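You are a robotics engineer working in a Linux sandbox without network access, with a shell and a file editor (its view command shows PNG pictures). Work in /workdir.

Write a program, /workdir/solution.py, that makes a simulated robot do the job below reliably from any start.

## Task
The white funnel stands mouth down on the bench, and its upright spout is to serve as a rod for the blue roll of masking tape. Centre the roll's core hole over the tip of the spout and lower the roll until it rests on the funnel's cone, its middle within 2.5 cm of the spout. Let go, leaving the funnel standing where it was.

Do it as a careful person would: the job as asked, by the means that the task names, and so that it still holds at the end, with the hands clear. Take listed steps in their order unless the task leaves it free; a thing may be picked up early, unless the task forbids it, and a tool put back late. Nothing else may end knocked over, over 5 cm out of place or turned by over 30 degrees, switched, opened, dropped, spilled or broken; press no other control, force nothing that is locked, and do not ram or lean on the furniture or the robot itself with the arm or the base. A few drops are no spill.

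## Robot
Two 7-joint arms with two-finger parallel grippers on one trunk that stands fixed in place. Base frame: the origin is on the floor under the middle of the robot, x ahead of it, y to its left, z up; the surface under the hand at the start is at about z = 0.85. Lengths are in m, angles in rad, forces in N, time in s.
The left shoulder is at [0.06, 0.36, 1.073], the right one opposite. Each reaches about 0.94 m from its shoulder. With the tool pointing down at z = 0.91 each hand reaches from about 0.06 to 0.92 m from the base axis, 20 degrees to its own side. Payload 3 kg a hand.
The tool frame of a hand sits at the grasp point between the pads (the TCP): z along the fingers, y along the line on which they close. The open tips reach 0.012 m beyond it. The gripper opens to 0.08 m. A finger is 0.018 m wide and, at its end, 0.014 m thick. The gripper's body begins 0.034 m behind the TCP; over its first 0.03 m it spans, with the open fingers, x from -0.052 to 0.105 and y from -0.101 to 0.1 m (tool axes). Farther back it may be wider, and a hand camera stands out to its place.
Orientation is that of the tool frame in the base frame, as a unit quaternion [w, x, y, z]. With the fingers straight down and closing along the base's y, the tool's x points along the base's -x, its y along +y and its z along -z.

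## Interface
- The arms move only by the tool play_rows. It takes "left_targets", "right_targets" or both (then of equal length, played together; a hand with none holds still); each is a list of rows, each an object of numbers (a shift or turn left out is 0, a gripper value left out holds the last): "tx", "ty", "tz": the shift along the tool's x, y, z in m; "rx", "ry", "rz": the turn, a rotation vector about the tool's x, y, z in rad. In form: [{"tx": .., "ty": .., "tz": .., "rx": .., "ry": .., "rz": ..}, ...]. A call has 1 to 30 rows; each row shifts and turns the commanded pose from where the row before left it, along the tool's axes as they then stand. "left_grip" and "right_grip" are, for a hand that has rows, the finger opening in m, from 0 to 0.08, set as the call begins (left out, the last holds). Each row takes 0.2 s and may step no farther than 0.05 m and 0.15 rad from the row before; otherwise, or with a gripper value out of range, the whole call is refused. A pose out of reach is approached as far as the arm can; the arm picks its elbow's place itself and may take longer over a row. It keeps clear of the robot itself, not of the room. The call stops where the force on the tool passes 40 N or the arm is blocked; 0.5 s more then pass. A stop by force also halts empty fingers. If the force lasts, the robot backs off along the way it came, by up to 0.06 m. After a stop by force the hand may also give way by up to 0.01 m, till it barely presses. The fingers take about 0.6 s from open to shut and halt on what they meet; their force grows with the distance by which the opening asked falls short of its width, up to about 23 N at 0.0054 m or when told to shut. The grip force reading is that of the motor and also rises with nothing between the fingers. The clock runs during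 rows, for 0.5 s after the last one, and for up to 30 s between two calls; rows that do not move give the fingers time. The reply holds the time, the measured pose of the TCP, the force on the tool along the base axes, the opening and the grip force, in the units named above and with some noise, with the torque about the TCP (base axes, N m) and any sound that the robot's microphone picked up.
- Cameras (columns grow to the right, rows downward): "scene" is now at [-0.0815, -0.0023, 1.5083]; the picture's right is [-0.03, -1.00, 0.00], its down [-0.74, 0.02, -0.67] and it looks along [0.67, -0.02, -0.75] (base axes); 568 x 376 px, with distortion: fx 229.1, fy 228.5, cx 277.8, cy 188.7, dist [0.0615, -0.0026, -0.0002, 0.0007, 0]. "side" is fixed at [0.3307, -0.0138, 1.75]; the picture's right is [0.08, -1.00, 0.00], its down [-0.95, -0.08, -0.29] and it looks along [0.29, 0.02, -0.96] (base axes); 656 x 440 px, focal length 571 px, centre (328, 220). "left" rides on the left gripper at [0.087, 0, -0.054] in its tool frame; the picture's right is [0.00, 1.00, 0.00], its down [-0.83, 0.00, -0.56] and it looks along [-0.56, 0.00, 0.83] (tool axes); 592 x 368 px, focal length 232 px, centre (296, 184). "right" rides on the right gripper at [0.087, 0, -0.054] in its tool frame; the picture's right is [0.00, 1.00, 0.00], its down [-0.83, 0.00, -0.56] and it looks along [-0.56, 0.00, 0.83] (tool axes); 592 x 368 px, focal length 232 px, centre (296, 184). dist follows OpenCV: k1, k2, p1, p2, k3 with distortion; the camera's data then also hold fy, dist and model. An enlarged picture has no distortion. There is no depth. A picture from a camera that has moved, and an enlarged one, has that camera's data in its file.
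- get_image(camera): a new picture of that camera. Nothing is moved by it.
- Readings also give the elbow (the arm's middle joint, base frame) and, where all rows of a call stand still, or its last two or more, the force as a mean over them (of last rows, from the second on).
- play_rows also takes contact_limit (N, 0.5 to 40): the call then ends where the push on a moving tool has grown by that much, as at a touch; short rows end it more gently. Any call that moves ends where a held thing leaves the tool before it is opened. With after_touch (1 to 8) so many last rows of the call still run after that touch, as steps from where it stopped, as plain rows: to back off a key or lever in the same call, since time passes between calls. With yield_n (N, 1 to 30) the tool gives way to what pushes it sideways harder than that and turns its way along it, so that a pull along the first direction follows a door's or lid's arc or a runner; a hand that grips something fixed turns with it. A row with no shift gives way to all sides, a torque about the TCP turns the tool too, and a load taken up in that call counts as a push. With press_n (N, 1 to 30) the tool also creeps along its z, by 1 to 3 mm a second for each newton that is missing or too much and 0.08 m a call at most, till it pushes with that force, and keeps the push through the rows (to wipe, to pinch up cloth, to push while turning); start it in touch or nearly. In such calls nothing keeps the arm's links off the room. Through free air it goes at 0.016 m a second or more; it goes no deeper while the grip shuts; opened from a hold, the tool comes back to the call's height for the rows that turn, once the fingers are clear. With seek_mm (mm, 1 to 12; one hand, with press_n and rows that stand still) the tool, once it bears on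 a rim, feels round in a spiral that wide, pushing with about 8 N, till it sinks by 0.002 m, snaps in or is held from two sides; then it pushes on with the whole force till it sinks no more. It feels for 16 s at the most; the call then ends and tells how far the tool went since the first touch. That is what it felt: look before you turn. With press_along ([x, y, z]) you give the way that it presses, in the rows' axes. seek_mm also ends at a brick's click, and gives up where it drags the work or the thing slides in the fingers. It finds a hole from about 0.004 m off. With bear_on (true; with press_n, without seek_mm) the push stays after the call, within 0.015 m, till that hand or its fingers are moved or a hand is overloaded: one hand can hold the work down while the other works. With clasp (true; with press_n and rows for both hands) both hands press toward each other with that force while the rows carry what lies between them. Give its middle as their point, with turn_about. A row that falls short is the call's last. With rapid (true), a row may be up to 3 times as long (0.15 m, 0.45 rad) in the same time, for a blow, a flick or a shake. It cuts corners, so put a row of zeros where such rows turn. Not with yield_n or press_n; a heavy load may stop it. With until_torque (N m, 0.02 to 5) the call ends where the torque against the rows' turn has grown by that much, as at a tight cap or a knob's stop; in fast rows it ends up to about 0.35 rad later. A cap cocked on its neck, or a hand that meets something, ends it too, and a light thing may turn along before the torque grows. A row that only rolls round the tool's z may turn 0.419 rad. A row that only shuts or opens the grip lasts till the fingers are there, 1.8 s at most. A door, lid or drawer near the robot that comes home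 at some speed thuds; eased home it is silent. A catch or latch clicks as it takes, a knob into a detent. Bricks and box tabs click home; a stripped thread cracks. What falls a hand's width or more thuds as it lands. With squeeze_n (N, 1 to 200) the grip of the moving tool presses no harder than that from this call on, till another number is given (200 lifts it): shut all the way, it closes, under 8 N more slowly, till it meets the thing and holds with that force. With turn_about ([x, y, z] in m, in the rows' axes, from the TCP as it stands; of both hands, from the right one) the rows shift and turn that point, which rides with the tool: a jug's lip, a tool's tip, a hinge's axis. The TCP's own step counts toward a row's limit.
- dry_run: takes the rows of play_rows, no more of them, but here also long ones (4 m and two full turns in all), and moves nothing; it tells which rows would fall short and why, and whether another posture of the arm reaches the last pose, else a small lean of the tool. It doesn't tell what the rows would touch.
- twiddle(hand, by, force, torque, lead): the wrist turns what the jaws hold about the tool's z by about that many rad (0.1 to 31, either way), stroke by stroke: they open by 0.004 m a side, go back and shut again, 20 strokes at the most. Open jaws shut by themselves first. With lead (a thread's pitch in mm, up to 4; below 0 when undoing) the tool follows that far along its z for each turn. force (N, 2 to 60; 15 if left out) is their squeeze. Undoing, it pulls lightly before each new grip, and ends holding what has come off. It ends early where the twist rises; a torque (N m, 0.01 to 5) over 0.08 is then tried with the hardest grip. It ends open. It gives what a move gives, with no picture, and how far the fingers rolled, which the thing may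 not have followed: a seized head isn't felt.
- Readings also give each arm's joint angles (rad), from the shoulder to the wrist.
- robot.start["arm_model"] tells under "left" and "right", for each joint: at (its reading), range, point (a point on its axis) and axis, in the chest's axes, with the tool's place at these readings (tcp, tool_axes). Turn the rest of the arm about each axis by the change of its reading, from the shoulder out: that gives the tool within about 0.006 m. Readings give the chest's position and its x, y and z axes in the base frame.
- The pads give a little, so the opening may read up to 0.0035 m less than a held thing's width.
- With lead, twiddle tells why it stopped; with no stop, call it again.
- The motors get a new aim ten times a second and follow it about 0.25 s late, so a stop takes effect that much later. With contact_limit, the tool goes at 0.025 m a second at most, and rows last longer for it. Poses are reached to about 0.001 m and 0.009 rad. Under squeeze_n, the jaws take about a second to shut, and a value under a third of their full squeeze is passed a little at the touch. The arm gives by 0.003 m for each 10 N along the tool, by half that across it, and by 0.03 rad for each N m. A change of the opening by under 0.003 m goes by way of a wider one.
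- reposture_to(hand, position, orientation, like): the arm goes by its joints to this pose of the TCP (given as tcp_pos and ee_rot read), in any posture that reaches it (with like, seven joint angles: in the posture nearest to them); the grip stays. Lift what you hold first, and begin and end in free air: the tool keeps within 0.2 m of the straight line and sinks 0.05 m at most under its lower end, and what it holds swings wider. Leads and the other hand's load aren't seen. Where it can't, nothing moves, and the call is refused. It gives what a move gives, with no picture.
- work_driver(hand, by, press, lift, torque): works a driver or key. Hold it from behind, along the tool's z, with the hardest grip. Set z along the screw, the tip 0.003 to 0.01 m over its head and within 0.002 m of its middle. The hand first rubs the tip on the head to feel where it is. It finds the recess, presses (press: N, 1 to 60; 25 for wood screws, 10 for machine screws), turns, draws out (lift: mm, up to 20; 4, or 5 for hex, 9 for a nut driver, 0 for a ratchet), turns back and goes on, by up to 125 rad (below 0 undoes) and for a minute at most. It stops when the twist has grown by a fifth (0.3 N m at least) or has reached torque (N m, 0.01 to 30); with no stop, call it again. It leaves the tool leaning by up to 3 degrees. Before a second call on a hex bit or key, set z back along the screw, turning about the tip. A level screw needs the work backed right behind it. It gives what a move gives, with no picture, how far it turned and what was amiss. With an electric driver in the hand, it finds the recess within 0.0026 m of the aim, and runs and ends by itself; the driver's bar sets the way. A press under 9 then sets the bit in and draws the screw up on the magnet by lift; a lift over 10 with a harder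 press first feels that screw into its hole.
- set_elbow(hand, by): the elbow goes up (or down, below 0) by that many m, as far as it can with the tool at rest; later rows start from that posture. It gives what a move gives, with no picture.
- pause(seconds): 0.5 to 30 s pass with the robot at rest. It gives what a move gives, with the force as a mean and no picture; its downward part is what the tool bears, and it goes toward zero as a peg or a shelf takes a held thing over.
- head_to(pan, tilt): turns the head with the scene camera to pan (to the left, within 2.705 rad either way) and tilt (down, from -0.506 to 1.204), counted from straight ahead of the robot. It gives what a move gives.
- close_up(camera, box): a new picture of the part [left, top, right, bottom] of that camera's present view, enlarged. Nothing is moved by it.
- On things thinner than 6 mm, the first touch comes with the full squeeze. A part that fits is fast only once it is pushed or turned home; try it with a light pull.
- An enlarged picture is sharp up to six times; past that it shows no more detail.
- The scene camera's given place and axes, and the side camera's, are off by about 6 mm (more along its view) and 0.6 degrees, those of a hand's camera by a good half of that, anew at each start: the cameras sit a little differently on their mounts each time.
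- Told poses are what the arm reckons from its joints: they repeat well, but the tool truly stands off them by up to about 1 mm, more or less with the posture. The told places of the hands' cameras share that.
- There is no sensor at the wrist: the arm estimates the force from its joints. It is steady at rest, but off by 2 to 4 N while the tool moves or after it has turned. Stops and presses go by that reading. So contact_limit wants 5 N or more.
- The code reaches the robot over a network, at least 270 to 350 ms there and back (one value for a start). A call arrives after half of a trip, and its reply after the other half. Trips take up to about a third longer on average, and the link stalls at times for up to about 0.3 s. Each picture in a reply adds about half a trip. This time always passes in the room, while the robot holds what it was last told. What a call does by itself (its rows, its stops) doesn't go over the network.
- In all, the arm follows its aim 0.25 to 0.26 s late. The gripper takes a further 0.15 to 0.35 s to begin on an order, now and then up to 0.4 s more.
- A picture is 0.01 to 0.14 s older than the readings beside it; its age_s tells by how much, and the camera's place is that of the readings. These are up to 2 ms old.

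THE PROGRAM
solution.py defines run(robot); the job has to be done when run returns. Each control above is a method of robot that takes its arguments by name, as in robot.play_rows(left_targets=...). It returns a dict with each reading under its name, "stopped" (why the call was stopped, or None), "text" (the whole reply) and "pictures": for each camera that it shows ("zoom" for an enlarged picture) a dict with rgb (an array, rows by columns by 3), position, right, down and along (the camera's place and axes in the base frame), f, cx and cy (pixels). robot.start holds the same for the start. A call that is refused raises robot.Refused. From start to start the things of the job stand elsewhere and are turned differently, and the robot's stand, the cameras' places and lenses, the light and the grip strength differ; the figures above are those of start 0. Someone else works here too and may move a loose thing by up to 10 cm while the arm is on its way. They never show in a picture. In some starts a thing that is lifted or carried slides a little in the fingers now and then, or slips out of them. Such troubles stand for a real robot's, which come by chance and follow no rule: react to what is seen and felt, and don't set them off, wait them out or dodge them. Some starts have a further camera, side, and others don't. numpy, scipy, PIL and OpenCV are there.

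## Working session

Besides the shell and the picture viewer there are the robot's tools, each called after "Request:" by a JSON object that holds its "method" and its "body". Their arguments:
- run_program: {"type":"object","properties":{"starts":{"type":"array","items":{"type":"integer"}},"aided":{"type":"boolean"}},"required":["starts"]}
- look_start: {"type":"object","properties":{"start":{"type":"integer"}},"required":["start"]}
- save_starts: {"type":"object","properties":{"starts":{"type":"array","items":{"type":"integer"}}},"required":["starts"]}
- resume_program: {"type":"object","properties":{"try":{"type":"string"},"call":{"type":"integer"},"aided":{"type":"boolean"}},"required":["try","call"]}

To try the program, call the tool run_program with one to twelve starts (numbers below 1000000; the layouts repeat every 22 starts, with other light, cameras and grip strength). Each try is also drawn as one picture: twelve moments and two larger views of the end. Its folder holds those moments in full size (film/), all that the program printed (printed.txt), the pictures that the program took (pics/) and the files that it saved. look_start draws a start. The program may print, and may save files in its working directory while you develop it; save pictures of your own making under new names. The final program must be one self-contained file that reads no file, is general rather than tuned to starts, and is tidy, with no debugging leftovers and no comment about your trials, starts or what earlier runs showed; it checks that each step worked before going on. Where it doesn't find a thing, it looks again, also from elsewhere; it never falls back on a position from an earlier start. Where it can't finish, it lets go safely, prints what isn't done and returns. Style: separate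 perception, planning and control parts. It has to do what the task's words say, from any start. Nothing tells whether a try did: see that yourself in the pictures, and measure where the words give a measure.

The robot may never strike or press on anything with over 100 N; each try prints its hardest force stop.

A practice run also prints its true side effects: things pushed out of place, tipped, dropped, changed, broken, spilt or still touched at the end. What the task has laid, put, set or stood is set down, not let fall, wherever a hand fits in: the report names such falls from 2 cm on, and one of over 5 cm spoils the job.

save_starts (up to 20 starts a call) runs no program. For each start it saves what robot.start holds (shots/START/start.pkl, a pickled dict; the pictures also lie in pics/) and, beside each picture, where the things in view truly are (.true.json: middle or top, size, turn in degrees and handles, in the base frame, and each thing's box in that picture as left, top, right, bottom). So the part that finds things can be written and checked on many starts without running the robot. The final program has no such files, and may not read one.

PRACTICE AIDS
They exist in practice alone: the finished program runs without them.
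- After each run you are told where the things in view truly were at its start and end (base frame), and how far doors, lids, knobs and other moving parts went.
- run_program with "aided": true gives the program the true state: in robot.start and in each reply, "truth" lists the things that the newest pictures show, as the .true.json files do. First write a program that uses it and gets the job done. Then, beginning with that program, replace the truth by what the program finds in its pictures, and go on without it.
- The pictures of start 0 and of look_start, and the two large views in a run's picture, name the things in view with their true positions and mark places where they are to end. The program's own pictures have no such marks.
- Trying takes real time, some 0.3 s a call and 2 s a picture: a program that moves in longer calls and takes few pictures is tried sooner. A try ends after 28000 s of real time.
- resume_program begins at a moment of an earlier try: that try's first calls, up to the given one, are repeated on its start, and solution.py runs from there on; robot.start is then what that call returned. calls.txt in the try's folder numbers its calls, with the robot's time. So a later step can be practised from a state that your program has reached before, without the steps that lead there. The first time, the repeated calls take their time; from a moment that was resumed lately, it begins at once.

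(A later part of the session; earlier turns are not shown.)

Request:
{"method": "run_program", "body": {"starts": [112,113,114,115,116,117,118,119,120,121,122,123]}}

```text
start 112: the program ran to its end; ended at 67 s after 38 calls; force stops 0; side effects: none; picture: runs/017_start112/film.png
truly, at the start (base frame, m): masking tape middle [0.562, 0.217, 0.862], turned 43.0 degrees; funnel middle [0.628, -0.08, 0.912], turned -102.0 degrees; support scrap middle [0.925, -0.207, 0.865], turned -75.0 degrees; support scrap middle [0.925, -0.153, 0.865], turned -90.0 degrees; scrap tub middle [0.95, -0.18, 0.88], turned -90.0 degrees; support scrap middle [0.975, -0.207, 0.865], turned -45.0 degrees; resin bracket middle [0.845, 0.39, 0.87], turned -114.0 degrees; support scrap middle [0.975, -0.153, 0.865], turned -60.0 degrees; microfibre cloth middle [0.902, -0.432, 0.853], its own corners [[0.782, -0.309, 0.853], [0.777, -0.543, 0.854], [1.014, -0.55, 0.853], [1.019, -0.316, 0.853]], 100% lying open; sanding block middle [0.845, 0.075, 0.865], turned -18.0 degrees; cured resin cover middle [0.83, 0.22, 0.858], turned -101.0 degrees
truly, at the end (base frame, m): masking tape middle [0.631, -0.071, 0.895], turned 20.0 degrees; funnel middle [0.627, -0.081, 0.912], turned -101.0 degrees; sanding block middle [0.845, 0.075, 0.865], turned -18.0 degrees; cured resin cover middle [0.83, 0.22, 0.858], turned -101.0 degrees
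truly, parts that move: top drawer unit drawer slides from 0 (shut) to 375 (open) mm: 0 at the start, 0 to 0 on the way, 0 at the end; second drawer unit drawer slides from 0 (shut) to 375 (open) mm: 0 at the start, 0 to 0 on the way, 0 at the end
Done: the roll rests on the cone, 1 mm from the spout.

start 113: the program ran to its end; ended at 64 s after 38 calls; force stops 0; side effects: none; picture: runs/017_start113/film.png
truly, at the start (base frame, m): masking tape middle [0.667, 0.162, 0.862], turned 5.0 degrees; funnel middle [0.67, -0.176, 0.912], turned 10.0 degrees; cured resin cover middle [0.83, 0.17, 0.858], turned -101.0 degrees; resin bracket middle [0.845, 0.34, 0.87], turned -114.0 degrees; sanding block middle [0.845, 0.025, 0.865], turned -18.0 degrees
truly, at the end (base frame, m): masking tape middle [0.659, -0.178, 0.896], turned -44.0 degrees; funnel middle [0.669, -0.177, 0.912], turned 10.0 degrees; sanding block middle [0.845, 0.025, 0.865], turned -18.0 degrees; support scrap middle [0.925, -0.203, 0.865], turned -90.0 degrees; support scrap middle [0.925, -0.257, 0.865], turned -75.0 degrees; scrap tub middle [0.95, -0.23, 0.88], turned -90.0 degrees
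truly, parts that move: top drawer unit drawer slides from 0 (shut) to 375 (open) mm: 0 at the start, 0 to 0 on the way, 0 at the end; second drawer unit drawer slides from 0 (shut) to 375 (open) mm: 0 at the start, 0 to 0 on the way, 0 at the end; third drawer unit drawer slides from 0 (shut) to 375 (open) mm: 0 at the start, 0 to 0 on the way, 0 at the end
Done: the roll rests on the cone, 1 mm from the spout.

start 114: the program ran to its end; ended at 65 s after 38 calls; force stops 0; side effects: none; picture: runs/017_start114/film.png
truly, at the start (base frame, m): masking tape middle [0.593, 0.149, 0.862], turned -135.0 degrees; funnel middle [0.709, -0.138, 0.912], turned -159.0 degrees
truly, at the end (base frame, m): masking tape middle [0.718, -0.135, 0.895], turned -159.0 degrees; funnel middle [0.708, -0.138, 0.912], turned -159.0 degrees; sanding block middle [0.845, 0.075, 0.865], turned -18.0 degrees; sponge middle [0.97, -0.02, 0.866]; scrap tub middle [0.95, -0.18, 0.88], turned -90.0 degrees; cured resin cover middle [0.83, 0.22, 0.858], turned -101.0 degrees; support scrap middle [0.975, -0.153, 0.865], turned -60.0 degrees; support scrap middle [0.975, -0.207, 0.865], turned -45.0 degrees
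truly, parts that move: top drawer unit drawer slides from 0 (shut) to 375 (open) mm: 0 at the start, 0 to 0 on the way, 0 at the end; second drawer unit drawer slides from 0 (shut) to 375 (open) mm: 0 at the start, 0 to 0 on the way, 0 at the end
Done: the roll rests on the cone, 1 mm from the spout.

start 115: the program ran to its end; ended at 63 s after 38 calls; force stops 0; side effects: none; picture: runs/017_start115/film.png
truly, at the start (base frame, m): masking tape middle [0.664, 0.071, 0.862], turned -74.0 degrees; funnel middle [0.649, -0.088, 0.912], turned -4.0 degrees; cured resin cover middle [0.83, 0.17, 0.858], turned -101.0 degrees; resin bracket middle [0.845, 0.34, 0.87], turned -114.0 degrees; sanding block middle [0.845, 0.025, 0.865], turned -18.0 degrees
truly, at the end (base frame, m): masking tape middle [0.635, -0.094, 0.895], turned -95.0 degrees; funnel middle [0.645, -0.094, 0.912], turned -5.0 degrees; sanding block middle [0.845, 0.025, 0.865], turned -18.0 degrees; cured resin cover middle [0.83, 0.17, 0.858], turned -101.0 degrees
truly, parts that move: top drawer unit drawer slides from 0 (shut) to 375 (open) mm: 0 at the start, 0 to 0 on the way, 0 at the end; second drawer unit drawer slides from 0 (shut) to 375 (open) mm: 0 at the start, 0 to 0 on the way, 0 at the end
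Done: the roll rests on the cone, 1 mm from the spout.

start 116: the program ran to its end; ended at 100 s after 58 calls; force stops 0; side effects: none; picture: runs/017_start116/film.png
truly, at the start (base frame, m): masking tape middle [0.627, 0.2, 0.862], turned -155.0 degrees; funnel middle [0.642, -0.431, 0.912], turned -94.0 degrees; sanding block middle [0.795, 0.125, 0.865], turned -18.0 degrees; cured resin cover middle [0.78, 0.27, 0.858], turned -101.0 degrees; microfibre cloth middle [0.852, -0.382, 0.853], its own corners [[0.732, -0.259, 0.853], [0.727, -0.493, 0.854], [0.964, -0.5, 0.853], [0.969, -0.266, 0.853]], 100% lying open
truly, at the end (base frame, m): masking tape middle [0.647, -0.418, 0.896], turned 136.0 degrees; funnel middle [0.649, -0.428, 0.912], turned -97.0 degrees; microfibre cloth middle [0.852, -0.382, 0.853], its own corners [[0.732, -0.259, 0.853], [0.727, -0.493, 0.854], [0.964, -0.5, 0.853], [0.969, -0.266, 0.853]], 100% lying open; support scrap middle [0.875, -0.157, 0.865], turned -75.0 degrees; scrap tub middle [0.9, -0.13, 0.88], turned -90.0 degrees; support scrap middle [0.875, -0.103, 0.865], turned -90.0 degrees; support scrap middle [0.925, -0.157, 0.865], turned -45.0 degrees; worn build platform middle [0.82, -0.63, 0.895], turned -90.0 degrees; support scrap middle [0.925, -0.103, 0.865], turned -60.0 degrees
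truly, parts that move: top drawer unit drawer slides from 0 (shut) to 375 (open) mm: 0 at the start, 0 to 0 on the way, 0 at the end; second drawer unit drawer slides from 0 (shut) to 375 (open) mm: 0 at the start, 0 to 0 on the way, 0 at the end
Setback: stopped in row 9 (right hand): the held thing left the tool; the commanded pose is now the measured one.
Done: the roll rests on the cone, 2 mm from the spout.

start 117: the program ran to its end; ended at 96 s after 60 calls; force stops 0; side effects: none; picture: runs/017_start117/film.png
truly, at the start (base frame, m): masking tape middle [0.68, 0.093, 0.862], turned -61.0 degrees; funnel middle [0.626, -0.115, 0.912], turned -87.0 degrees; cured resin cover middle [0.88, 0.22, 0.858], turned -101.0 degrees
truly, at the end (base frame, m): masking tape middle [0.626, -0.108, 0.895], turned -57.0 degrees; funnel middle [0.628, -0.118, 0.912], turned -88.0 degrees
truly, parts that move: top drawer unit drawer slides from 0 (shut) to 375 (open) mm: 0 at the start, 0 to 0 on the way, 0 at the end; second drawer unit drawer slides from 0 (shut) to 375 (open) mm: 0 at the start, 0 to 0 on the way, 0 at the end
Setback: stopped in row 9 (left hand): the held thing left the tool; the commanded pose is now the measured one.
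Done: the roll rests on the cone, 1 mm from the spout.

start 118: the program ran to its end; ended at 130 s after 81 calls; force stops 0; side effects: none; picture: runs/017_start118/film.png
truly, at the start (base frame, m): masking tape middle [0.561, 0.0, 0.862], turned -61.0 degrees; funnel middle [0.614, -0.263, 0.912], turned 90.0 degrees; sanding block middle [0.795, 0.075, 0.865], turned -18.0 degrees; cured resin cover middle [0.78, 0.22, 0.858], turned -101.0 degrees
truly, at the end (base frame, m): masking tape middle [0.612, -0.274, 0.895], turned -90.0 degrees; funnel middle [0.61, -0.265, 0.912], turned 90.0 degrees; scrap tub middle [0.9, -0.18, 0.88], turned -90.0 degrees; sanding block middle [0.795, 0.075, 0.865], turned -18.0 degrees; support scrap middle [0.925, -0.153, 0.865], turned -60.0 degrees; support scrap middle [0.925, -0.207, 0.865], turned -45.0 degrees; microfibre cloth middle [0.852, -0.432, 0.853], its own corners [[0.732, -0.309, 0.853], [0.727, -0.543, 0.854], [0.964, -0.55, 0.853], [0.969, -0.316, 0.853]], 100% lying open; sponge middle [0.92, -0.02, 0.866]
truly, parts that move: top drawer unit drawer slides from 0 (shut) to 375 (open) mm: 0 at the start, 0 to 0 on the way, 0 at the end; second drawer unit drawer slides from 0 (shut) to 375 (open) mm: 0 at the start, 0 to 0 on the way, 0 at the end
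Setback: the roll slipped out of the fingers.
Setback: stopped in row 7 (right hand): the held thing left the tool; the commanded pose is now the measured one.
Done: the roll rests on the cone, 1 mm from the spout.

start 119: the program ran to its end; ended at 66 s after 38 calls; force stops 0; side effects: none; picture: runs/017_start119/film.png
truly, at the start (base frame, m): masking tape middle [0.671, 0.151, 0.862], turned 19.0 degrees; funnel middle [0.804, -0.095, 0.912], turned -179.0 degrees
truly, at the end (base frame, m): masking tape middle [0.813, -0.096, 0.896], turned 11.0 degrees; funnel middle [0.803, -0.093, 0.912], turned -179.0 degrees; sanding block middle [0.845, 0.075, 0.865], turned -18.0 degrees; support scrap middle [0.925, -0.153, 0.865], turned -90.0 degrees; sponge middle [0.97, -0.02, 0.866]; scrap tub middle [0.95, -0.18, 0.88], turned -90.0 degrees; support scrap middle [0.925, -0.207, 0.865], turned -75.0 degrees; cured resin cover middle [0.83, 0.22, 0.858], turned -101.0 degrees; support scrap middle [0.975, -0.153, 0.865], turned -60.0 degrees; support scrap middle [0.975, -0.207, 0.865], turned -45.0 degrees; glue stick cap middle [1.12, -0.01, 0.933], turned -90.0 degrees; glue stick middle [1.12, -0.01, 0.896], turned -90.0 degrees
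truly, parts that move: top drawer unit drawer slides from 0 (shut) to 375 (open) mm: 0 at the start, 0 to 0 on the way, 0 at the end; second drawer unit drawer slides from 0 (shut) to 375 (open) mm: 0 at the start, 0 to 0 on the way, 0 at the end
Done: the roll rests on the cone, 3 mm from the spout.

start 120: the program ran to its end; ended at 69 s after 38 calls; force stops 0; side effects: none; picture: runs/017_start120/film.png
truly, at the start (base frame, m): masking tape middle [0.514, 0.204, 0.862], turned 120.0 degrees; funnel middle [0.637, -0.408, 0.912], turned 77.0 degrees; cured resin cover middle [0.78, 0.22, 0.858], turned -101.0 degrees; sanding block middle [0.795, 0.075, 0.865], turned -18.0 degrees
truly, at the end (base frame, m): masking tape middle [0.634, -0.421, 0.897], turned 62.0 degrees; funnel middle [0.64, -0.407, 0.912], turned 77.0 degrees; microfibre cloth middle [0.852, -0.432, 0.853], its own corners [[0.732, -0.309, 0.853], [0.727, -0.543, 0.854], [0.964, -0.55, 0.853], [0.969, -0.316, 0.853]], 100% lying open; support scrap middle [0.875, -0.207, 0.865], turned -75.0 degrees; support scrap middle [0.875, -0.153, 0.865], turned -90.0 degrees; scrap tub middle [0.9, -0.18, 0.88], turned -90.0 degrees; support scrap middle [0.925, -0.207, 0.865], turned -45.0 degrees; support scrap middle [0.925, -0.153, 0.865], turned -60.0 degrees
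truly, parts that move: top drawer unit drawer slides from 0 (shut) to 375 (open) mm: 0 at the start, 0 to 0 on the way, 0 at the end; second drawer unit drawer slides from 0 (shut) to 375 (open) mm: 0 at the start, 0 to 0 on the way, 0 at the end
Done: the roll rests on the cone, 5 mm from the spout.

start 121: the program ran to its end; ended at 68 s after 38 calls; force stops 0; side effects: none; picture: runs/017_start121/film.png
truly, at the start (base frame, m): masking tape middle [0.551, 0.293, 0.862], turned -157.0 degrees; funnel middle [0.534, -0.424, 0.912], turned -113.0 degrees; microfibre cloth middle [0.852, -0.432, 0.853], its own corners [[0.732, -0.309, 0.853], [0.727, -0.543, 0.854], [0.964, -0.55, 0.853], [0.969, -0.316, 0.853]], 100% lying open
truly, at the end (base frame, m): masking tape middle [0.54, -0.415, 0.897], turned 113.0 degrees; funnel middle [0.538, -0.423, 0.912], turned -114.0 degrees; microfibre cloth middle [0.852, -0.432, 0.853], its own corners [[0.732, -0.309, 0.853], [0.727, -0.543, 0.854], [0.964, -0.55, 0.853], [0.969, -0.316, 0.853]], 100% lying open; support scrap middle [0.875, -0.207, 0.865], turned -75.0 degrees; support scrap middle [0.875, -0.153, 0.865], turned -90.0 degrees; scrap tub middle [0.9, -0.18, 0.88], turned -90.0 degrees
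truly, parts that move: top drawer unit drawer slides from 0 (shut) to 375 (open) mm: 0 at the start, 0 to 0 on the way, 0 at the end; second drawer unit drawer slides from 0 (shut) to 375 (open) mm: 0 at the start, 0 to 0 on the way, 0 at the end
Done: the roll rests on the cone, 2 mm from the spout.

start 122: the program ran to its end; ended at 130 s after 81 calls; force stops 0; side effects: none; picture: runs/017_start122/film.png
truly, at the start (base frame, m): masking tape middle [0.56, 0.092, 0.862], turned 25.0 degrees; funnel middle [0.533, -0.263, 0.912], turned 60.0 degrees; cured resin cover middle [0.78, 0.17, 0.858], turned -101.0 degrees; sanding block middle [0.795, 0.025, 0.865], turned -18.0 degrees; resin bracket middle [0.795, 0.34, 0.87], turned -114.0 degrees
truly, at the end (base frame, m): masking tape middle [0.528, -0.276, 0.895], turned -1.0 degrees; funnel middle [0.534, -0.267, 0.912], turned 59.0 degrees
truly, parts that move: top drawer unit drawer slides from 0 (shut) to 375 (open) mm: 0 at the start, 0 to 0 on the way, 0 at the end; second drawer unit drawer slides from 0 (shut) to 375 (open) mm: 0 at the start, 0 to 0 on the way, 0 at the end
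Setback: stopped in row 8 (left hand): the held thing left the tool; the commanded pose is now the measured one.
Setback: the roll slipped out of the fingers.
Done: the roll rests on the cone, 1 mm from the spout.

start 123: the program ran to its end; ended at 67 s after 38 calls; force stops 0; side effects: none; picture: runs/017_start123/film.png
truly, at the start (base frame, m): masking tape middle [0.704, 0.095, 0.862], turned -112.0 degrees; funnel middle [0.681, -0.414, 0.912], turned -107.0 degrees; sanding block middle [0.895, 0.025, 0.865], turned -18.0 degrees; cured resin cover middle [0.88, 0.17, 0.858], turned -101.0 degrees
truly, at the end (base frame, m): masking tape middle [0.681, -0.405, 0.895], turned -167.0 degrees; funnel middle [0.68, -0.413, 0.912], turned -107.0 degrees; support scrap middle [0.975, -0.257, 0.865], turned -75.0 degrees; support scrap middle [0.975, -0.203, 0.865], turned -90.0 degrees; scrap tub middle [1.0, -0.23, 0.88], turned -90.0 degrees; microfibre cloth middle [0.952, -0.482, 0.853], its own corners [[0.832, -0.359, 0.853], [0.827, -0.593, 0.854], [1.064, -0.6, 0.853], [1.069, -0.366, 0.853]], 100% lying open; support scrap middle [1.025, -0.257, 0.865], turned -45.0 degrees; support scrap middle [1.025, -0.203, 0.865], turned -60.0 degrees; sanding block middle [0.895, 0.025, 0.865], turned -18.0 degrees
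truly, parts that move: top drawer unit drawer slides from 0 (shut) to 375 (open) mm: 0 at the start, 0 to 0 on the way, 0 at the end; second drawer unit drawer slides from 0 (shut) to 375 (open) mm: 0 at the start, 0 to 0 on the way, 0 at the end
Done: the roll rests on the cone, 2 mm from the spout.
```

Request:
{"method": "run_program", "body": {"starts": [5001,5002,5003,5004,5005,5006,5007,5008,5009,5010,5011,5012]}}

```text
start 5001: the program ran to its end; ended at 65 s after 38 calls; force stops 0; side effects: none; picture: runs/018_start5001/film.png
truly, at the start (base frame, m): masking tape middle [0.68, 0.093, 0.862], turned -61.0 degrees; funnel middle [0.627, -0.115, 0.912], turned -87.0 degrees
truly, at the end (base frame, m): masking tape middle [0.626, -0.106, 0.895], turned -57.0 degrees; funnel middle [0.628, -0.12, 0.912], turned -88.0 degrees
truly, parts that move: top drawer unit drawer slides from 0 (shut) to 375 (open) mm: 0 at the start, 0 to 0 on the way, 0 at the end; second drawer unit drawer slides from 0 (shut) to 375 (open) mm: 0 at the start, 0 to 0 on the way, 0 at the end
Done: the roll rests on the cone, 4 mm from the spout.

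start 5002: the program ran to its end; ended at 99 s after 60 calls; force stops 0; side effects: none; picture: runs/018_start5002/film.png
truly, at the start (base frame, m): masking tape middle [0.561, 0.0, 0.862], turned -61.0 degrees; funnel middle [0.614, -0.263, 0.912], turned 90.0 degrees; sanding block middle [0.795, 0.075, 0.865], turned -18.0 degrees; cured resin cover middle [0.78, 0.22, 0.858], turned -101.0 degrees; sponge middle [0.92, -0.02, 0.866]; microfibre cloth middle [0.852, -0.432, 0.853], its own corners [[0.732, -0.309, 0.853], [0.727, -0.543, 0.854], [0.964, -0.55, 0.853], [0.969, -0.316, 0.853]], 100% lying open; resin bracket middle [0.795, 0.39, 0.87], turned -114.0 degrees
truly, at the end (base frame, m): masking tape middle [0.616, -0.271, 0.895], turned -90.0 degrees; funnel middle [0.615, -0.262, 0.912], turned 90.0 degrees; support scrap middle [0.875, -0.153, 0.865], turned -90.0 degrees; support scrap middle [0.875, -0.207, 0.865], turned -75.0 degrees; scrap tub middle [0.9, -0.18, 0.88], turned -90.0 degrees; sanding block middle [0.795, 0.075, 0.865], turned -18.0 degrees; support scrap middle [0.925, -0.153, 0.865], turned -60.0 degrees; support scrap middle [0.925, -0.207, 0.865], turned -45.0 degrees; microfibre cloth middle [0.852, -0.432, 0.853], its own corners [[0.732, -0.309, 0.853], [0.727, -0.543, 0.854], [0.964, -0.55, 0.853], [0.969, -0.316, 0.853]], 100% lying open; sponge middle [0.92, -0.02, 0.866]
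truly, parts that move: top drawer unit drawer slides from 0 (shut) to 375 (open) mm: 0 at the start, 0 to 0 on the way, 0 at the end; second drawer unit drawer slides from 0 (shut) to 375 (open) mm: 0 at the start, 0 to 0 on the way, 0 at the end
Setback: stopped in row 8 (right hand): the held thing left the tool; the commanded pose is now the measured one.
Done: the roll rests on the cone, 1 mm from the spout.

start 5003: the program ran to its end; ended at 95 s after 58 calls; force stops 0; side effects: none; picture: runs/018_start5003/film.png
truly, at the start (base frame, m): masking tape middle [0.671, 0.151, 0.862], turned 19.0 degrees; funnel middle [0.804, -0.095, 0.912], turned -179.0 degrees
truly, at the end (base frame, m): masking tape middle [0.814, -0.095, 0.896], turned 20.0 degrees; funnel middle [0.805, -0.094, 0.912], turned 179.0 degrees; sanding block middle [0.845, 0.075, 0.865], turned -18.0 degrees; support scrap middle [0.925, -0.153, 0.865], turned -90.0 degrees; sponge middle [0.97, -0.02, 0.866]; scrap tub middle [0.95, -0.18, 0.88], turned -90.0 degrees; support scrap middle [0.925, -0.207, 0.865], turned -75.0 degrees; cured resin cover middle [0.83, 0.22, 0.858], turned -101.0 degrees; support scrap middle [0.975, -0.153, 0.865], turned -60.0 degrees; support scrap middle [0.975, -0.207, 0.865], turned -45.0 degrees; glue stick cap middle [1.12, -0.01, 0.933], turned -90.0 degrees; glue stick middle [1.12, -0.01, 0.896], turned -90.0 degrees; printed rook middle [1.095, 0.17, 0.963], turned -90.0 degrees
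truly, parts that move: top drawer unit drawer slides from 0 (shut) to 375 (open) mm: 0 at the start, 0 to 0 on the way, 0 at the end; second drawer unit drawer slides from 0 (shut) to 375 (open) mm: 0 at the start, 0 to 0 on the way, 0 at the end
Setback: stopped in row 9 (right hand): the held thing left the tool; the commanded pose is now the measured one.
Done: the roll rests on the cone, 2 mm from the spout.

start 5004: the program ran to its end; ended at 69 s after 38 calls; force stops 0; side effects: none; picture: runs/018_start5004/film.png
truly, at the start (base frame, m): masking tape middle [0.514, 0.204, 0.862], turned 120.0 degrees; funnel middle [0.637, -0.408, 0.912], turned 77.0 degrees; cured resin cover middle [0.78, 0.22, 0.858], turned -101.0 degrees; sanding block middle [0.795, 0.075, 0.865], turned -18.0 degrees; resin bracket middle [0.795, 0.39, 0.87], turned -114.0 degrees
truly, at the end (base frame, m): masking tape middle [0.639, -0.415, 0.897], turned 61.0 degrees; funnel middle [0.643, -0.404, 0.912], turned 78.0 degrees; microfibre cloth middle [0.852, -0.432, 0.853], its own corners [[0.732, -0.309, 0.853], [0.727, -0.543, 0.854], [0.964, -0.55, 0.853], [0.969, -0.316, 0.853]], 100% lying open; support scrap middle [0.875, -0.207, 0.865], turned -75.0 degrees; support scrap middle [0.875, -0.153, 0.865], turned -90.0 degrees; scrap tub middle [0.9, -0.18, 0.88], turned -90.0 degrees; support scrap middle [0.925, -0.207, 0.865], turned -45.0 degrees; support scrap middle [0.925, -0.153, 0.865], turned -60.0 degrees
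truly, parts that move: top drawer unit drawer slides from 0 (shut) to 375 (open) mm: 0 at the start, 0 to 0 on the way, 0 at the end; second drawer unit drawer slides from 0 (shut) to 375 (open) mm: 0 at the start, 0 to 0 on the way, 0 at the end
Done: the roll rests on the cone, 2 mm from the spout.

start 5005: the program ran to its end; ended at 72 s after 38 calls; force stops 0; side effects: none; picture: runs/018_start5005/film.png
truly, at the start (base frame, m): masking tape middle [0.551, 0.293, 0.862], turned -157.0 degrees; funnel middle [0.534, -0.424, 0.912], turned -113.0 degrees; cured resin cover middle [0.78, 0.22, 0.858], turned -101.0 degrees; sanding block middle [0.795, 0.075, 0.865], turned -18.0 degrees; resin bracket middle [0.795, 0.39, 0.87], turned -114.0 degrees; microfibre cloth middle [0.852, -0.432, 0.853], its own corners [[0.732, -0.309, 0.853], [0.727, -0.543, 0.854], [0.964, -0.55, 0.853], [0.969, -0.316, 0.853]], 100% lying open; printed rook middle [1.045, 0.17, 0.963], turned -90.0 degrees; sponge middle [0.92, -0.02, 0.866]; support scrap middle [0.875, -0.207, 0.865], turned -75.0 degrees; used build platform middle [1.045, 0.17, 0.895], turned -90.0 degrees
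truly, at the end (base frame, m): masking tape middle [0.54, -0.416, 0.897], turned 113.0 degrees; funnel middle [0.537, -0.423, 0.912], turned -113.0 degrees; microfibre cloth middle [0.852, -0.432, 0.853], its own corners [[0.732, -0.309, 0.853], [0.727, -0.543, 0.854], [0.964, -0.55, 0.853], [0.969, -0.316, 0.853]], 100% lying open; support scrap middle [0.875, -0.207, 0.865], turned -75.0 degrees; support scrap middle [0.875, -0.153, 0.865], turned -90.0 degrees; scrap tub middle [0.9, -0.18, 0.88], turned -90.0 degrees
truly, parts that move: top drawer unit drawer slides from 0 (shut) to 375 (open) mm: 0 at the start, 0 to 0 on the way, 0 at the end; second drawer unit drawer slides from 0 (shut) to 375 (open) mm: 0 at the start, 0 to 0 on the way, 0 at the end
Done: the roll rests on the cone, 1 mm from the spout.

start 5006: the program ran to its end; ended at 67 s after 38 calls; force stops 0; side effects: none; picture: runs/018_start5006/film.png
truly, at the start (base frame, m): masking tape middle [0.56, 0.092, 0.862], turned 25.0 degrees; funnel middle [0.533, -0.263, 0.912], turned 60.0 degrees; cured resin cover middle [0.78, 0.17, 0.858], turned -101.0 degrees; sanding block middle [0.795, 0.025, 0.865], turned -18.0 degrees
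truly, at the end (base frame, m): masking tape middle [0.53, -0.273, 0.895], turned 0.0 degrees; funnel middle [0.535, -0.267, 0.912], turned 60.0 degrees
truly, parts that move: top drawer unit drawer slides from 0 (shut) to 375 (open) mm: 0 at the start, 0 to 0 on the way, 0 at the end; second drawer unit drawer slides from 0 (shut) to 375 (open) mm: 0 at the start, 0 to 0 on the way, 0 at the end
Done: the roll rests on the cone, 3 mm from the spout.

start 5007: the program ran to its end; ended at 66 s after 38 calls; force stops 0; side effects: none; picture: runs/018_start5007/film.png
truly, at the start (base frame, m): masking tape middle [0.704, 0.095, 0.862], turned -112.0 degrees; funnel middle [0.681, -0.414, 0.912], turned -107.0 degrees
truly, at the end (base frame, m): masking tape middle [0.683, -0.405, 0.895], turned -168.0 degrees; funnel middle [0.68, -0.414, 0.912], turned -108.0 degrees; support scrap middle [0.975, -0.257, 0.865], turned -75.0 degrees; support scrap middle [0.975, -0.203, 0.865], turned -90.0 degrees; scrap tub middle [1.0, -0.23, 0.88], turned -90.0 degrees; microfibre cloth middle [0.952, -0.482, 0.853], its own corners [[0.832, -0.359, 0.853], [0.827, -0.593, 0.854], [1.064, -0.6, 0.853], [1.069, -0.366, 0.853]], 100% lying open; support scrap middle [1.025, -0.257, 0.865], turned -45.0 degrees; support scrap middle [1.025, -0.203, 0.865], turned -60.0 degrees; sanding block middle [0.895, 0.025, 0.865], turned -18.0 degrees
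truly, parts that move: top drawer unit drawer slides from 0 (shut) to 375 (open) mm: 0 at the start, 0 to 0 on the way, 0 at the end; second drawer unit drawer slides from 0 (shut) to 375 (open) mm: 0 at the start, 0 to 0 on the way, 0 at the end
Done: the roll rests on the cone, 1 mm from the spout.

start 5008: the program ran to its end; ended at 67 s after 38 calls; force stops 0; side effects: none; picture: runs/018_start5008/film.png
truly, at the start (base frame, m): masking tape middle [0.698, 0.163, 0.862], turned -20.0 degrees; funnel middle [0.77, -0.268, 0.912], turned -73.0 degrees; cured resin cover middle [0.83, 0.17, 0.858], turned -101.0 degrees; resin bracket middle [0.845, 0.34, 0.87], turned -114.0 degrees; sanding block middle [0.845, 0.025, 0.865], turned -18.0 degrees; steel drip tray middle [0.885, 0.43, 0.86], turned -90.0 degrees
truly, at the end (base frame, m): masking tape middle [0.764, -0.26, 0.895], turned -73.0 degrees; funnel middle [0.768, -0.267, 0.912], turned -71.0 degrees; support scrap middle [0.925, -0.203, 0.865], turned -90.0 degrees; sanding block middle [0.845, 0.025, 0.865], turned -18.0 degrees; support scrap middle [0.925, -0.257, 0.865], turned -75.0 degrees; scrap tub middle [0.95, -0.23, 0.88], turned -90.0 degrees; support scrap middle [0.975, -0.203, 0.865], turned -60.0 degrees; sponge middle [0.97, -0.07, 0.866]; support scrap middle [0.975, -0.257, 0.865], turned -45.0 degrees; cured resin cover middle [0.83, 0.17, 0.858], turned -101.0 degrees; microfibre cloth middle [0.902, -0.482, 0.853], its own corners [[0.782, -0.359, 0.853], [0.777, -0.593, 0.854], [1.014, -0.6, 0.853], [1.019, -0.366, 0.853]], 100% lying open; glue stick cap middle [1.12, -0.06, 0.933], turned -90.0 degrees
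truly, parts that move: top drawer unit drawer slides from 0 (shut) to 375 (open) mm: 0 at the start, 0 to 0 on the way, 0 at the end; second drawer unit drawer slides from 0 (shut) to 375 (open) mm: 0 at the start, 0 to 0 on the way, 0 at the end
Done: the roll rests on the cone, 2 mm from the spout.

start 5009: the program ran to its end; ended at 67 s after 38 calls; force stops 0; side effects: none; picture: runs/018_start5009/film.png
truly, at the start (base frame, m): masking tape middle [0.723, -0.013, 0.862], turned -50.0 degrees; funnel middle [0.7, -0.186, 0.912], turned 6.0 degrees; sanding block middle [0.895, 0.075, 0.865], turned -18.0 degrees; cured resin cover middle [0.88, 0.22, 0.858], turned -101.0 degrees; resin bracket middle [0.895, 0.39, 0.87], turned -114.0 degrees
truly, at the end (base frame, m): masking tape middle [0.686, -0.19, 0.895], turned -84.0 degrees; funnel middle [0.696, -0.189, 0.912], turned 6.0 degrees; sanding block middle [0.895, 0.075, 0.865], turned -18.0 degrees; support scrap middle [0.975, -0.153, 0.865], turned -90.0 degrees; support scrap middle [0.975, -0.207, 0.865], turned -75.0 degrees; scrap tub middle [1.0, -0.18, 0.88], turned -90.0 degrees
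truly, parts that move: top drawer unit drawer slides from 0 (shut) to 375 (open) mm: 0 at the start, 0 to 0 on the way, 0 at the end; second drawer unit drawer slides from 0 (shut) to 375 (open) mm: 0 at the start, 0 to 0 on the way, 0 at the end
Done: the roll rests on the cone, 1 mm from the spout.

start 5010: the program ran to its end; ended at 65 s after 38 calls; force stops 0; side effects: none; picture: runs/018_start5010/film.png
truly, at the start (base frame, m): masking tape middle [0.697, 0.009, 0.862], turned -5.0 degrees; funnel middle [0.636, -0.381, 0.912], turned 163.0 degrees
truly, at the end (base frame, m): masking tape middle [0.651, -0.381, 0.895], turned -45.0 degrees; funnel middle [0.642, -0.378, 0.912], turned 165.0 degrees; support scrap middle [0.975, -0.257, 0.865], turned -75.0 degrees; support scrap middle [0.975, -0.203, 0.865], turned -90.0 degrees; scrap tub middle [1.0, -0.23, 0.88], turned -90.0 degrees
truly, parts that move: top drawer unit drawer slides from 0 (shut) to 375 (open) mm: 0 at the start, 0 to 0 on the way, 0 at the end; second drawer unit drawer slides from 0 (shut) to 375 (open) mm: 0 at the start, 0 to 0 on the way, 0 at the end
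Done: the roll rests on the cone, 1 mm from the spout.

start 5011: the program ran to its end; ended at 69 s after 38 calls; force stops 0; side effects: none; picture: runs/018_start5011/film.png
truly, at the start (base frame, m): masking tape middle [0.561, 0.325, 0.862], turned 178.0 degrees; funnel middle [0.551, -0.214, 0.912], turned -83.0 degrees; cured resin cover middle [0.83, 0.22, 0.858], turned -101.0 degrees
truly, at the end (base frame, m): masking tape middle [0.548, -0.197, 0.896], turned 129.0 degrees; funnel middle [0.551, -0.213, 0.912], turned -82.0 degrees
truly, parts that move: top drawer unit drawer slides from 0 (shut) to 375 (open) mm: 0 at the start, 0 to 0 on the way, 0 at the end; second drawer unit drawer slides from 0 (shut) to 375 (open) mm: 0 at the start, 0 to 0 on the way, 0 at the end
Done: the roll rests on the cone, 5 mm from the spout.

start 5012: the program ran to its end; ended at 95 s after 60 calls; force stops 0; side effects: none; picture: runs/018_start5012/film.png
truly, at the start (base frame, m): masking tape middle [0.686, 0.139, 0.862], turned -139.0 degrees; funnel middle [0.748, -0.071, 0.912], turned -29.0 degrees
truly, at the end (base frame, m): masking tape middle [0.738, -0.065, 0.895], turned -148.0 degrees; funnel middle [0.747, -0.069, 0.912], turned -29.0 degrees; sanding block middle [0.845, 0.075, 0.865], turned -18.0 degrees; support scrap middle [0.925, -0.153, 0.865], turned -90.0 degrees; support scrap middle [0.925, -0.207, 0.865], turned -75.0 degrees; scrap tub middle [0.95, -0.18, 0.88], turned -90.0 degrees; sponge middle [0.97, -0.02, 0.866]; support scrap middle [0.975, -0.153, 0.865], turned -60.0 degrees; cured resin cover middle [0.83, 0.22, 0.858], turned -101.0 degrees; support scrap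 middle [0.975, -0.207, 0.865], turned -45.0 degrees
truly, parts that move: top drawer unit drawer slides from 0 (shut) to 375 (open) mm: 0 at the start, 0 to 0 on the way, 0 at the end; second drawer unit drawer slides from 0 (shut) to 375 (open) mm: 0 at the start, 0 to 0 on the way, 0 at the end
Setback: stopped in row 10 (left hand): the held thing left the tool; the commanded pose is now the measured one.
Done: the roll rests on the cone, 1 mm from the spout.
```

Request:
{"method": "run_program", "body": {"starts": [5013,5014,5015,5016,5017,5018,5019,5020,5021,5022,5023,5024]}}

```text
start 5013: the program ran to its end; ended at 64 s after 38 calls; force stops 0; side effects: none; picture: runs/019_start5013/film.png
truly, at the start (base frame, m): masking tape middle [0.644, -0.015, 0.862], turned -155.0 degrees; funnel middle [0.677, -0.184, 0.912], turned 159.0 degrees
truly, at the end (base frame, m): masking tape middle [0.684, -0.189, 0.895], turned -170.0 degrees; funnel middle [0.676, -0.185, 0.912], turned 159.0 degrees; sanding block middle [0.895, 0.075, 0.865], turned -18.0 degrees; support scrap middle [0.975, -0.153, 0.865], turned -90.0 degrees; support scrap middle [0.975, -0.207, 0.865], turned -75.0 degrees; scrap tub middle [1.0, -0.18, 0.88], turned -90.0 degrees
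truly, parts that move: top drawer unit drawer slides from 0 (shut) to 375 (open) mm: 0 at the start, 0 to 0 on the way, 0 at the end; second drawer unit drawer slides from 0 (shut) to 375 (open) mm: 0 at the start, 0 to 0 on the way, 0 at the end
Done: the roll rests on the cone, 2 mm from the spout.

start 5014: the program ran to its end; ended at 125 s after 81 calls; force stops 0; side effects: none; picture: runs/019_start5014/film.png
truly, at the start (base frame, m): masking tape middle [0.703, 0.078, 0.862], turned 179.0 degrees; funnel middle [0.689, -0.207, 0.912], turned 69.0 degrees
truly, at the end (base frame, m): masking tape middle [0.69, -0.213, 0.895], turned 160.0 degrees; funnel middle [0.694, -0.204, 0.912], turned 70.0 degrees; sanding block middle [0.845, 0.075, 0.865], turned -18.0 degrees; support scrap middle [0.925, -0.153, 0.865], turned -90.0 degrees; support scrap middle [0.925, -0.207, 0.865], turned -75.0 degrees; scrap tub middle [0.95, -0.18, 0.88], turned -90.0 degrees; support scrap middle [0.975, -0.153, 0.865], turned -60.0 degrees; sponge middle [0.97, -0.02, 0.866]; support scrap middle [0.975, -0.207, 0.865], turned -45.0 degrees; cured resin cover middle [0.83, 0.22, 0.858], turned -101.0 degrees
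truly, parts that move: top drawer unit drawer slides from 0 (shut) to 375 (open) mm: 0 at the start, 0 to 0 on the way, 0 at the end; second drawer unit drawer slides from 0 (shut) to 375 (open) mm: 0 at the start, 0 to 0 on the way, 0 at the end
Setback: stopped in row 11 (right hand): the held thing left the tool; the commanded pose is now the measured one.
Setback: the roll slipped out of the fingers.
Done: the roll rests on the cone, 1 mm from the spout.

start 5015: the program ran to its end; ended at 68 s after 38 calls; force stops 0; side effects: none; picture: runs/019_start5015/film.png
truly, at the start (base frame, m): masking tape middle [0.612, 0.436, 0.862], turned -68.0 degrees; funnel middle [0.65, 0.003, 0.912], turned -165.0 degrees
truly, at the end (base frame, m): masking tape middle [0.66, 0.01, 0.895], turned -136.0 degrees; funnel middle [0.65, 0.008, 0.912], turned -166.0 degrees; sanding block middle [0.895, 0.125, 0.865], turned -18.0 degrees
truly, parts that move: top drawer unit drawer slides from 0 (shut) to 375 (open) mm: 0 at the start, 0 to 0 on the way, 0 at the end; second drawer unit drawer slides from 0 (shut) to 375 (open) mm: 0 at the start, 0 to 0 on the way, 0 at the end
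Done: the roll rests on the cone, 0 mm from the spout.

start 5016: the program ran to its end; ended at 66 s after 38 calls; force stops 0; side effects: none; picture: runs/019_start5016/film.png
truly, at the start (base frame, m): masking tape middle [0.567, 0.114, 0.862], turned -123.0 degrees; funnel middle [0.697, -0.101, 0.912], turned 8.0 degrees; cured resin cover middle [0.78, 0.27, 0.858], turned -101.0 degrees; sanding block middle [0.795, 0.125, 0.865], turned -18.0 degrees; resin bracket middle [0.795, 0.44, 0.87], turned -114.0 degrees
truly, at the end (base frame, m): masking tape middle [0.687, -0.102, 0.896], turned -162.0 degrees; funnel middle [0.697, -0.1, 0.912], turned 8.0 degrees; sanding block middle [0.795, 0.125, 0.865], turned -18.0 degrees; support scrap middle [0.875, -0.103, 0.865], turned -90.0 degrees; support scrap middle [0.875, -0.157, 0.865], turned -75.0 degrees; scrap tub middle [0.9, -0.13, 0.88], turned -90.0 degrees; sponge middle [0.92, 0.03, 0.866]; support scrap middle [0.925, -0.103, 0.865], turned -60.0 degrees; cured resin cover middle [0.78, 0.27, 0.858], turned -101.0 degrees; support scrap middle [0.925, -0.157, 0.865], turned -45.0 degrees
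truly, parts that move: top drawer unit drawer slides from 0 (shut) to 375 (open) mm: 0 at the start, 0 to 0 on the way, 0 at the end; second drawer unit drawer slides from 0 (shut) to 375 (open) mm: 0 at the start, 0 to 0 on the way, 0 at the end
Done: the roll rests on the cone, 1 mm from the spout.

start 5017: the program ran to its end; ended at 65 s after 38 calls; force stops 0; side effects: none; picture: runs/019_start5017/film.png
truly, at the start (base frame, m): masking tape middle [0.632, 0.137, 0.862], turned 128.0 degrees; funnel middle [0.849, -0.167, 0.912], turned -78.0 degrees
truly, at the end (base frame, m): masking tape middle [0.848, -0.156, 0.895], turned 103.0 degrees; funnel middle [0.851, -0.163, 0.912], turned -78.0 degrees; sanding block middle [0.895, 0.075, 0.865], turned -18.0 degrees; support scrap middle [0.975, -0.153, 0.865], turned -90.0 degrees; support scrap middle [0.975, -0.207, 0.865], turned -75.0 degrees; scrap tub middle [1.0, -0.18, 0.88], turned -90.0 degrees; sponge middle [1.02, -0.02, 0.866]; support scrap middle [1.025, -0.153, 0.865], turned -60.0 degrees; support scrap middle [1.025, -0.207, 0.865], turned -45.0 degrees; cured resin cover middle [0.88, 0.22, 0.858], turned -101.0 degrees; microfibre cloth middle [0.952, -0.432, 0.853], its own corners [[0.832, -0.309, 0.853], [0.827, -0.543, 0.854], [1.064, -0.55, 0.853], [1.069, -0.316, 0.853]], 100% lying open; glue stick cap middle [1.17, -0.01, 0.933], turned -90.0 degrees
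truly, parts that move: top drawer unit drawer slides from 0 (shut) to 375 (open) mm: 0 at the start, 0 to 0 on the way, 0 at the end; second drawer unit drawer slides from 0 (shut) to 375 (open) mm: 0 at the start, 0 to 0 on the way, 0 at the end
Done: the roll rests on the cone, 3 mm from the spout.

start 5018: the program ran to its end; ended at 67 s after 38 calls; force stops 0; side effects: none; picture: runs/019_start5018/film.png
truly, at the start (base frame, m): masking tape middle [0.562, 0.217, 0.862], turned 43.0 degrees; funnel middle [0.628, -0.08, 0.912], turned -102.0 degrees; cured resin cover middle [0.83, 0.22, 0.858], turned -101.0 degrees; resin bracket middle [0.845, 0.39, 0.87], turned -114.0 degrees; sanding block middle [0.845, 0.075, 0.865], turned -18.0 degrees
truly, at the end (base frame, m): masking tape middle [0.631, -0.07, 0.895], turned 18.0 degrees; funnel middle [0.628, -0.079, 0.912], turned -102.0 degrees; sanding block middle [0.845, 0.075, 0.865], turned -18.0 degrees; cured resin cover middle [0.83, 0.22, 0.858], turned -101.0 degrees
truly, parts that move: top drawer unit drawer slides from 0 (shut) to 375 (open) mm: 0 at the start, 0 to 0 on the way, 0 at the end; second drawer unit drawer slides from 0 (shut) to 375 (open) mm: 0 at the start, 0 to 0 on the way, 0 at the end
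Done: the roll rests on the cone, 1 mm from the spout.

start 5019: the program ran to its end; ended at 61 s after 38 calls; force stops 0; side effects: none; picture: runs/019_start5019/film.png
truly, at the start (base frame, m): masking tape middle [0.667, 0.162, 0.862], turned 5.0 degrees; funnel middle [0.67, -0.176, 0.912], turned 10.0 degrees; cured resin cover middle [0.83, 0.17, 0.858], turned -101.0 degrees
truly, at the end (base frame, m): masking tape middle [0.66, -0.178, 0.896], turned -31.0 degrees; funnel middle [0.67, -0.179, 0.912], turned 9.0 degrees; sanding block middle [0.845, 0.025, 0.865], turned -18.0 degrees; support scrap middle [0.925, -0.203, 0.865], turned -90.0 degrees; support scrap middle [0.925, -0.257, 0.865], turned -75.0 degrees; scrap tub middle [0.95, -0.23, 0.88], turned -90.0 degrees
truly, parts that move: top drawer unit drawer slides from 0 (shut) to 375 (open) mm: 0 at the start, 0 to 0 on the way, 0 at the end; second drawer unit drawer slides from 0 (shut) to 375 (open) mm: 0 at the start, 0 to 0 on the way, 0 at the end; third drawer unit drawer slides from 0 (shut) to 375 (open) mm: 0 at the start, 0 to 0 on the way, 0 at the end
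Done: the roll rests on the cone, 3 mm from the spout.

start 5020: the program ran to its end; ended at 65 s after 38 calls; force stops 0; side effects: none; picture: runs/019_start5020/film.png
truly, at the start (base frame, m): masking tape middle [0.593, 0.149, 0.862], turned -135.0 degrees; funnel middle [0.709, -0.138, 0.912], turned -159.0 degrees; cured resin cover middle [0.83, 0.22, 0.858], turned -101.0 degrees; resin bracket middle [0.845, 0.39, 0.87], turned -114.0 degrees
truly, at the end (base frame, m): masking tape middle [0.722, -0.13, 0.895], turned -159.0 degrees; funnel middle [0.713, -0.134, 0.912], turned -159.0 degrees; sanding block middle [0.845, 0.075, 0.865], turned -18.0 degrees; support scrap middle [0.925, -0.153, 0.865], turned -90.0 degrees; support scrap middle [0.925, -0.207, 0.865], turned -75.0 degrees; sponge middle [0.97, -0.02, 0.866]; cured resin cover middle [0.83, 0.22, 0.858], turned -101.0 degrees; scrap tub middle [0.95, -0.18, 0.88], turned -90.0 degrees; support scrap middle [0.975, -0.153, 0.865], turned -60.0 degrees; support scrap middle [0.975, -0.207, 0.865], turned -45.0 degrees
truly, parts that move: top drawer unit drawer slides from 0 (shut) to 375 (open) mm: 0 at the start, 0 to 0 on the way, 0 at the end; second drawer unit drawer slides from 0 (shut) to 375 (open) mm: 0 at the start, 0 to 0 on the way, 0 at the end
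Done: the roll rests on the cone, 0 mm from the spout.

start 5021: the program ran to its end; ended at 64 s after 38 calls; force stops 0; side effects: none; picture: runs/019_start5021/film.png
truly, at the start (base frame, m): masking tape middle [0.664, 0.071, 0.862], turned -74.0 degrees; funnel middle [0.649, -0.088, 0.912], turned -4.0 degrees; resin bracket middle [0.845, 0.34, 0.87], turned -114.0 degrees; cured resin cover middle [0.83, 0.17, 0.858], turned -101.0 degrees
truly, at the end (base frame, m): masking tape middle [0.638, -0.089, 0.895], turned -94.0 degrees; funnel middle [0.648, -0.09, 0.912], turned -4.0 degrees; sanding block middle [0.845, 0.025, 0.865], turned -18.0 degrees; cured resin cover middle [0.83, 0.17, 0.858], turned -101.0 degrees
truly, parts that move: top drawer unit drawer slides from 0 (shut) to 375 (open) mm: 0 at the start, 0 to 0 on the way, 0 at the end; second drawer unit drawer slides from 0 (shut) to 375 (open) mm: 0 at the start, 0 to 0 on the way, 0 at the end
Done: the roll rests on the cone, 1 mm from the spout.

start 5022: the program ran to its end; ended at 67 s after 38 calls; force stops 0; side effects: none; picture: runs/019_start5022/film.png
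truly, at the start (base frame, m): masking tape middle [0.627, 0.2, 0.862], turned -155.0 degrees; funnel middle [0.642, -0.431, 0.912], turned -94.0 degrees; sanding block middle [0.795, 0.125, 0.865], turned -18.0 degrees; cured resin cover middle [0.78, 0.27, 0.858], turned -101.0 degrees; resin bracket middle [0.795, 0.44, 0.87], turned -114.0 degrees; sponge middle [0.92, 0.03, 0.866]
truly, at the end (base frame, m): masking tape middle [0.648, -0.419, 0.895], turned 145.0 degrees; funnel middle [0.647, -0.429, 0.912], turned -96.0 degrees; microfibre cloth middle [0.852, -0.382, 0.853], its own corners [[0.732, -0.259, 0.853], [0.727, -0.493, 0.854], [0.964, -0.5, 0.853], [0.969, -0.266, 0.853]], 100% lying open; support scrap middle [0.875, -0.157, 0.865], turned -75.0 degrees; scrap tub middle [0.9, -0.13, 0.88], turned -90.0 degrees; support scrap middle [0.875, -0.103, 0.865], turned -90.0 degrees; support scrap middle [0.925, -0.157, 0.865], turned -45.0 degrees; worn build platform middle [0.82, -0.63, 0.895], turned -90.0 degrees; support scrap middle [0.925, -0.103, 0.865], turned -60.0 degrees
truly, parts that move: top drawer unit drawer slides from 0 (shut) to 375 (open) mm: 0 at the start, 0 to 0 on the way, 0 at the end; second drawer unit drawer slides from 0 (shut) to 375 (open) mm: 0 at the start, 0 to 0 on the way, 0 at the end
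Done: the roll rests on the cone, 0 mm from the spout.

start 5023: the program ran to its end; ended at 65 s after 38 calls; force stops 0; side effects: none; picture: runs/019_start5023/film.png
truly, at the start (base frame, m): masking tape middle [0.68, 0.093, 0.862], turned -61.0 degrees; funnel middle [0.627, -0.115, 0.912], turned -87.0 degrees; cured resin cover middle [0.88, 0.22, 0.858], turned -101.0 degrees; resin bracket middle [0.895, 0.39, 0.87], turned -114.0 degrees
truly, at the end (base frame, m): masking tape middle [0.624, -0.107, 0.895], turned -87.0 degrees; funnel middle [0.625, -0.117, 0.912], turned -87.0 degrees; sanding block middle [0.895, 0.075, 0.865], turned -18.0 degrees
truly, parts that move: top drawer unit drawer slides from 0 (shut) to 375 (open) mm: 0 at the start, 0 to 0 on the way, 0 at the end; second drawer unit drawer slides from 0 (shut) to 375 (open) mm: 0 at the start, 0 to 0 on the way, 0 at the end
Done: the roll rests on the cone, 1 mm from the spout.

start 5024: the program ran to its end; ended at 69 s after 38 calls; force stops 0; side effects: none; picture: runs/019_start5024/film.png
truly, at the start (base frame, m): masking tape middle [0.561, 0.0, 0.862], turned -61.0 degrees; funnel middle [0.614, -0.263, 0.912], turned 90.0 degrees; sanding block middle [0.795, 0.075, 0.865], turned -18.0 degrees; cured resin cover middle [0.78, 0.22, 0.858], turned -101.0 degrees
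truly, at the end (base frame, m): masking tape middle [0.612, -0.276, 0.895], turned -90.0 degrees; funnel middle [0.612, -0.266, 0.912], turned 90.0 degrees; support scrap middle [0.875, -0.153, 0.865], turned -90.0 degrees; scrap tub middle [0.9, -0.18, 0.88], turned -90.0 degrees; sanding block middle [0.795, 0.075, 0.865], turned -18.0 degrees; support scrap middle [0.925, -0.153, 0.865], turned -60.0 degrees; support scrap middle [0.925, -0.207, 0.865], turned -45.0 degrees; microfibre cloth middle [0.852, -0.432, 0.853], its own corners [[0.732, -0.309, 0.853], [0.727, -0.543, 0.854], [0.964, -0.55, 0.853], [0.969, -0.316, 0.853]], 100% lying open; sponge middle [0.92, -0.02, 0.866]
truly, parts that move: top drawer unit drawer slides from 0 (shut) to 375 (open) mm: 0 at the start, 0 to 0 on the way, 0 at the end; second drawer unit drawer slides from 0 (shut) to 375 (open) mm: 0 at the start, 0 to 0 on the way, 0 at the end
Done: the roll rests on the cone, 0 mm from the spout.
```

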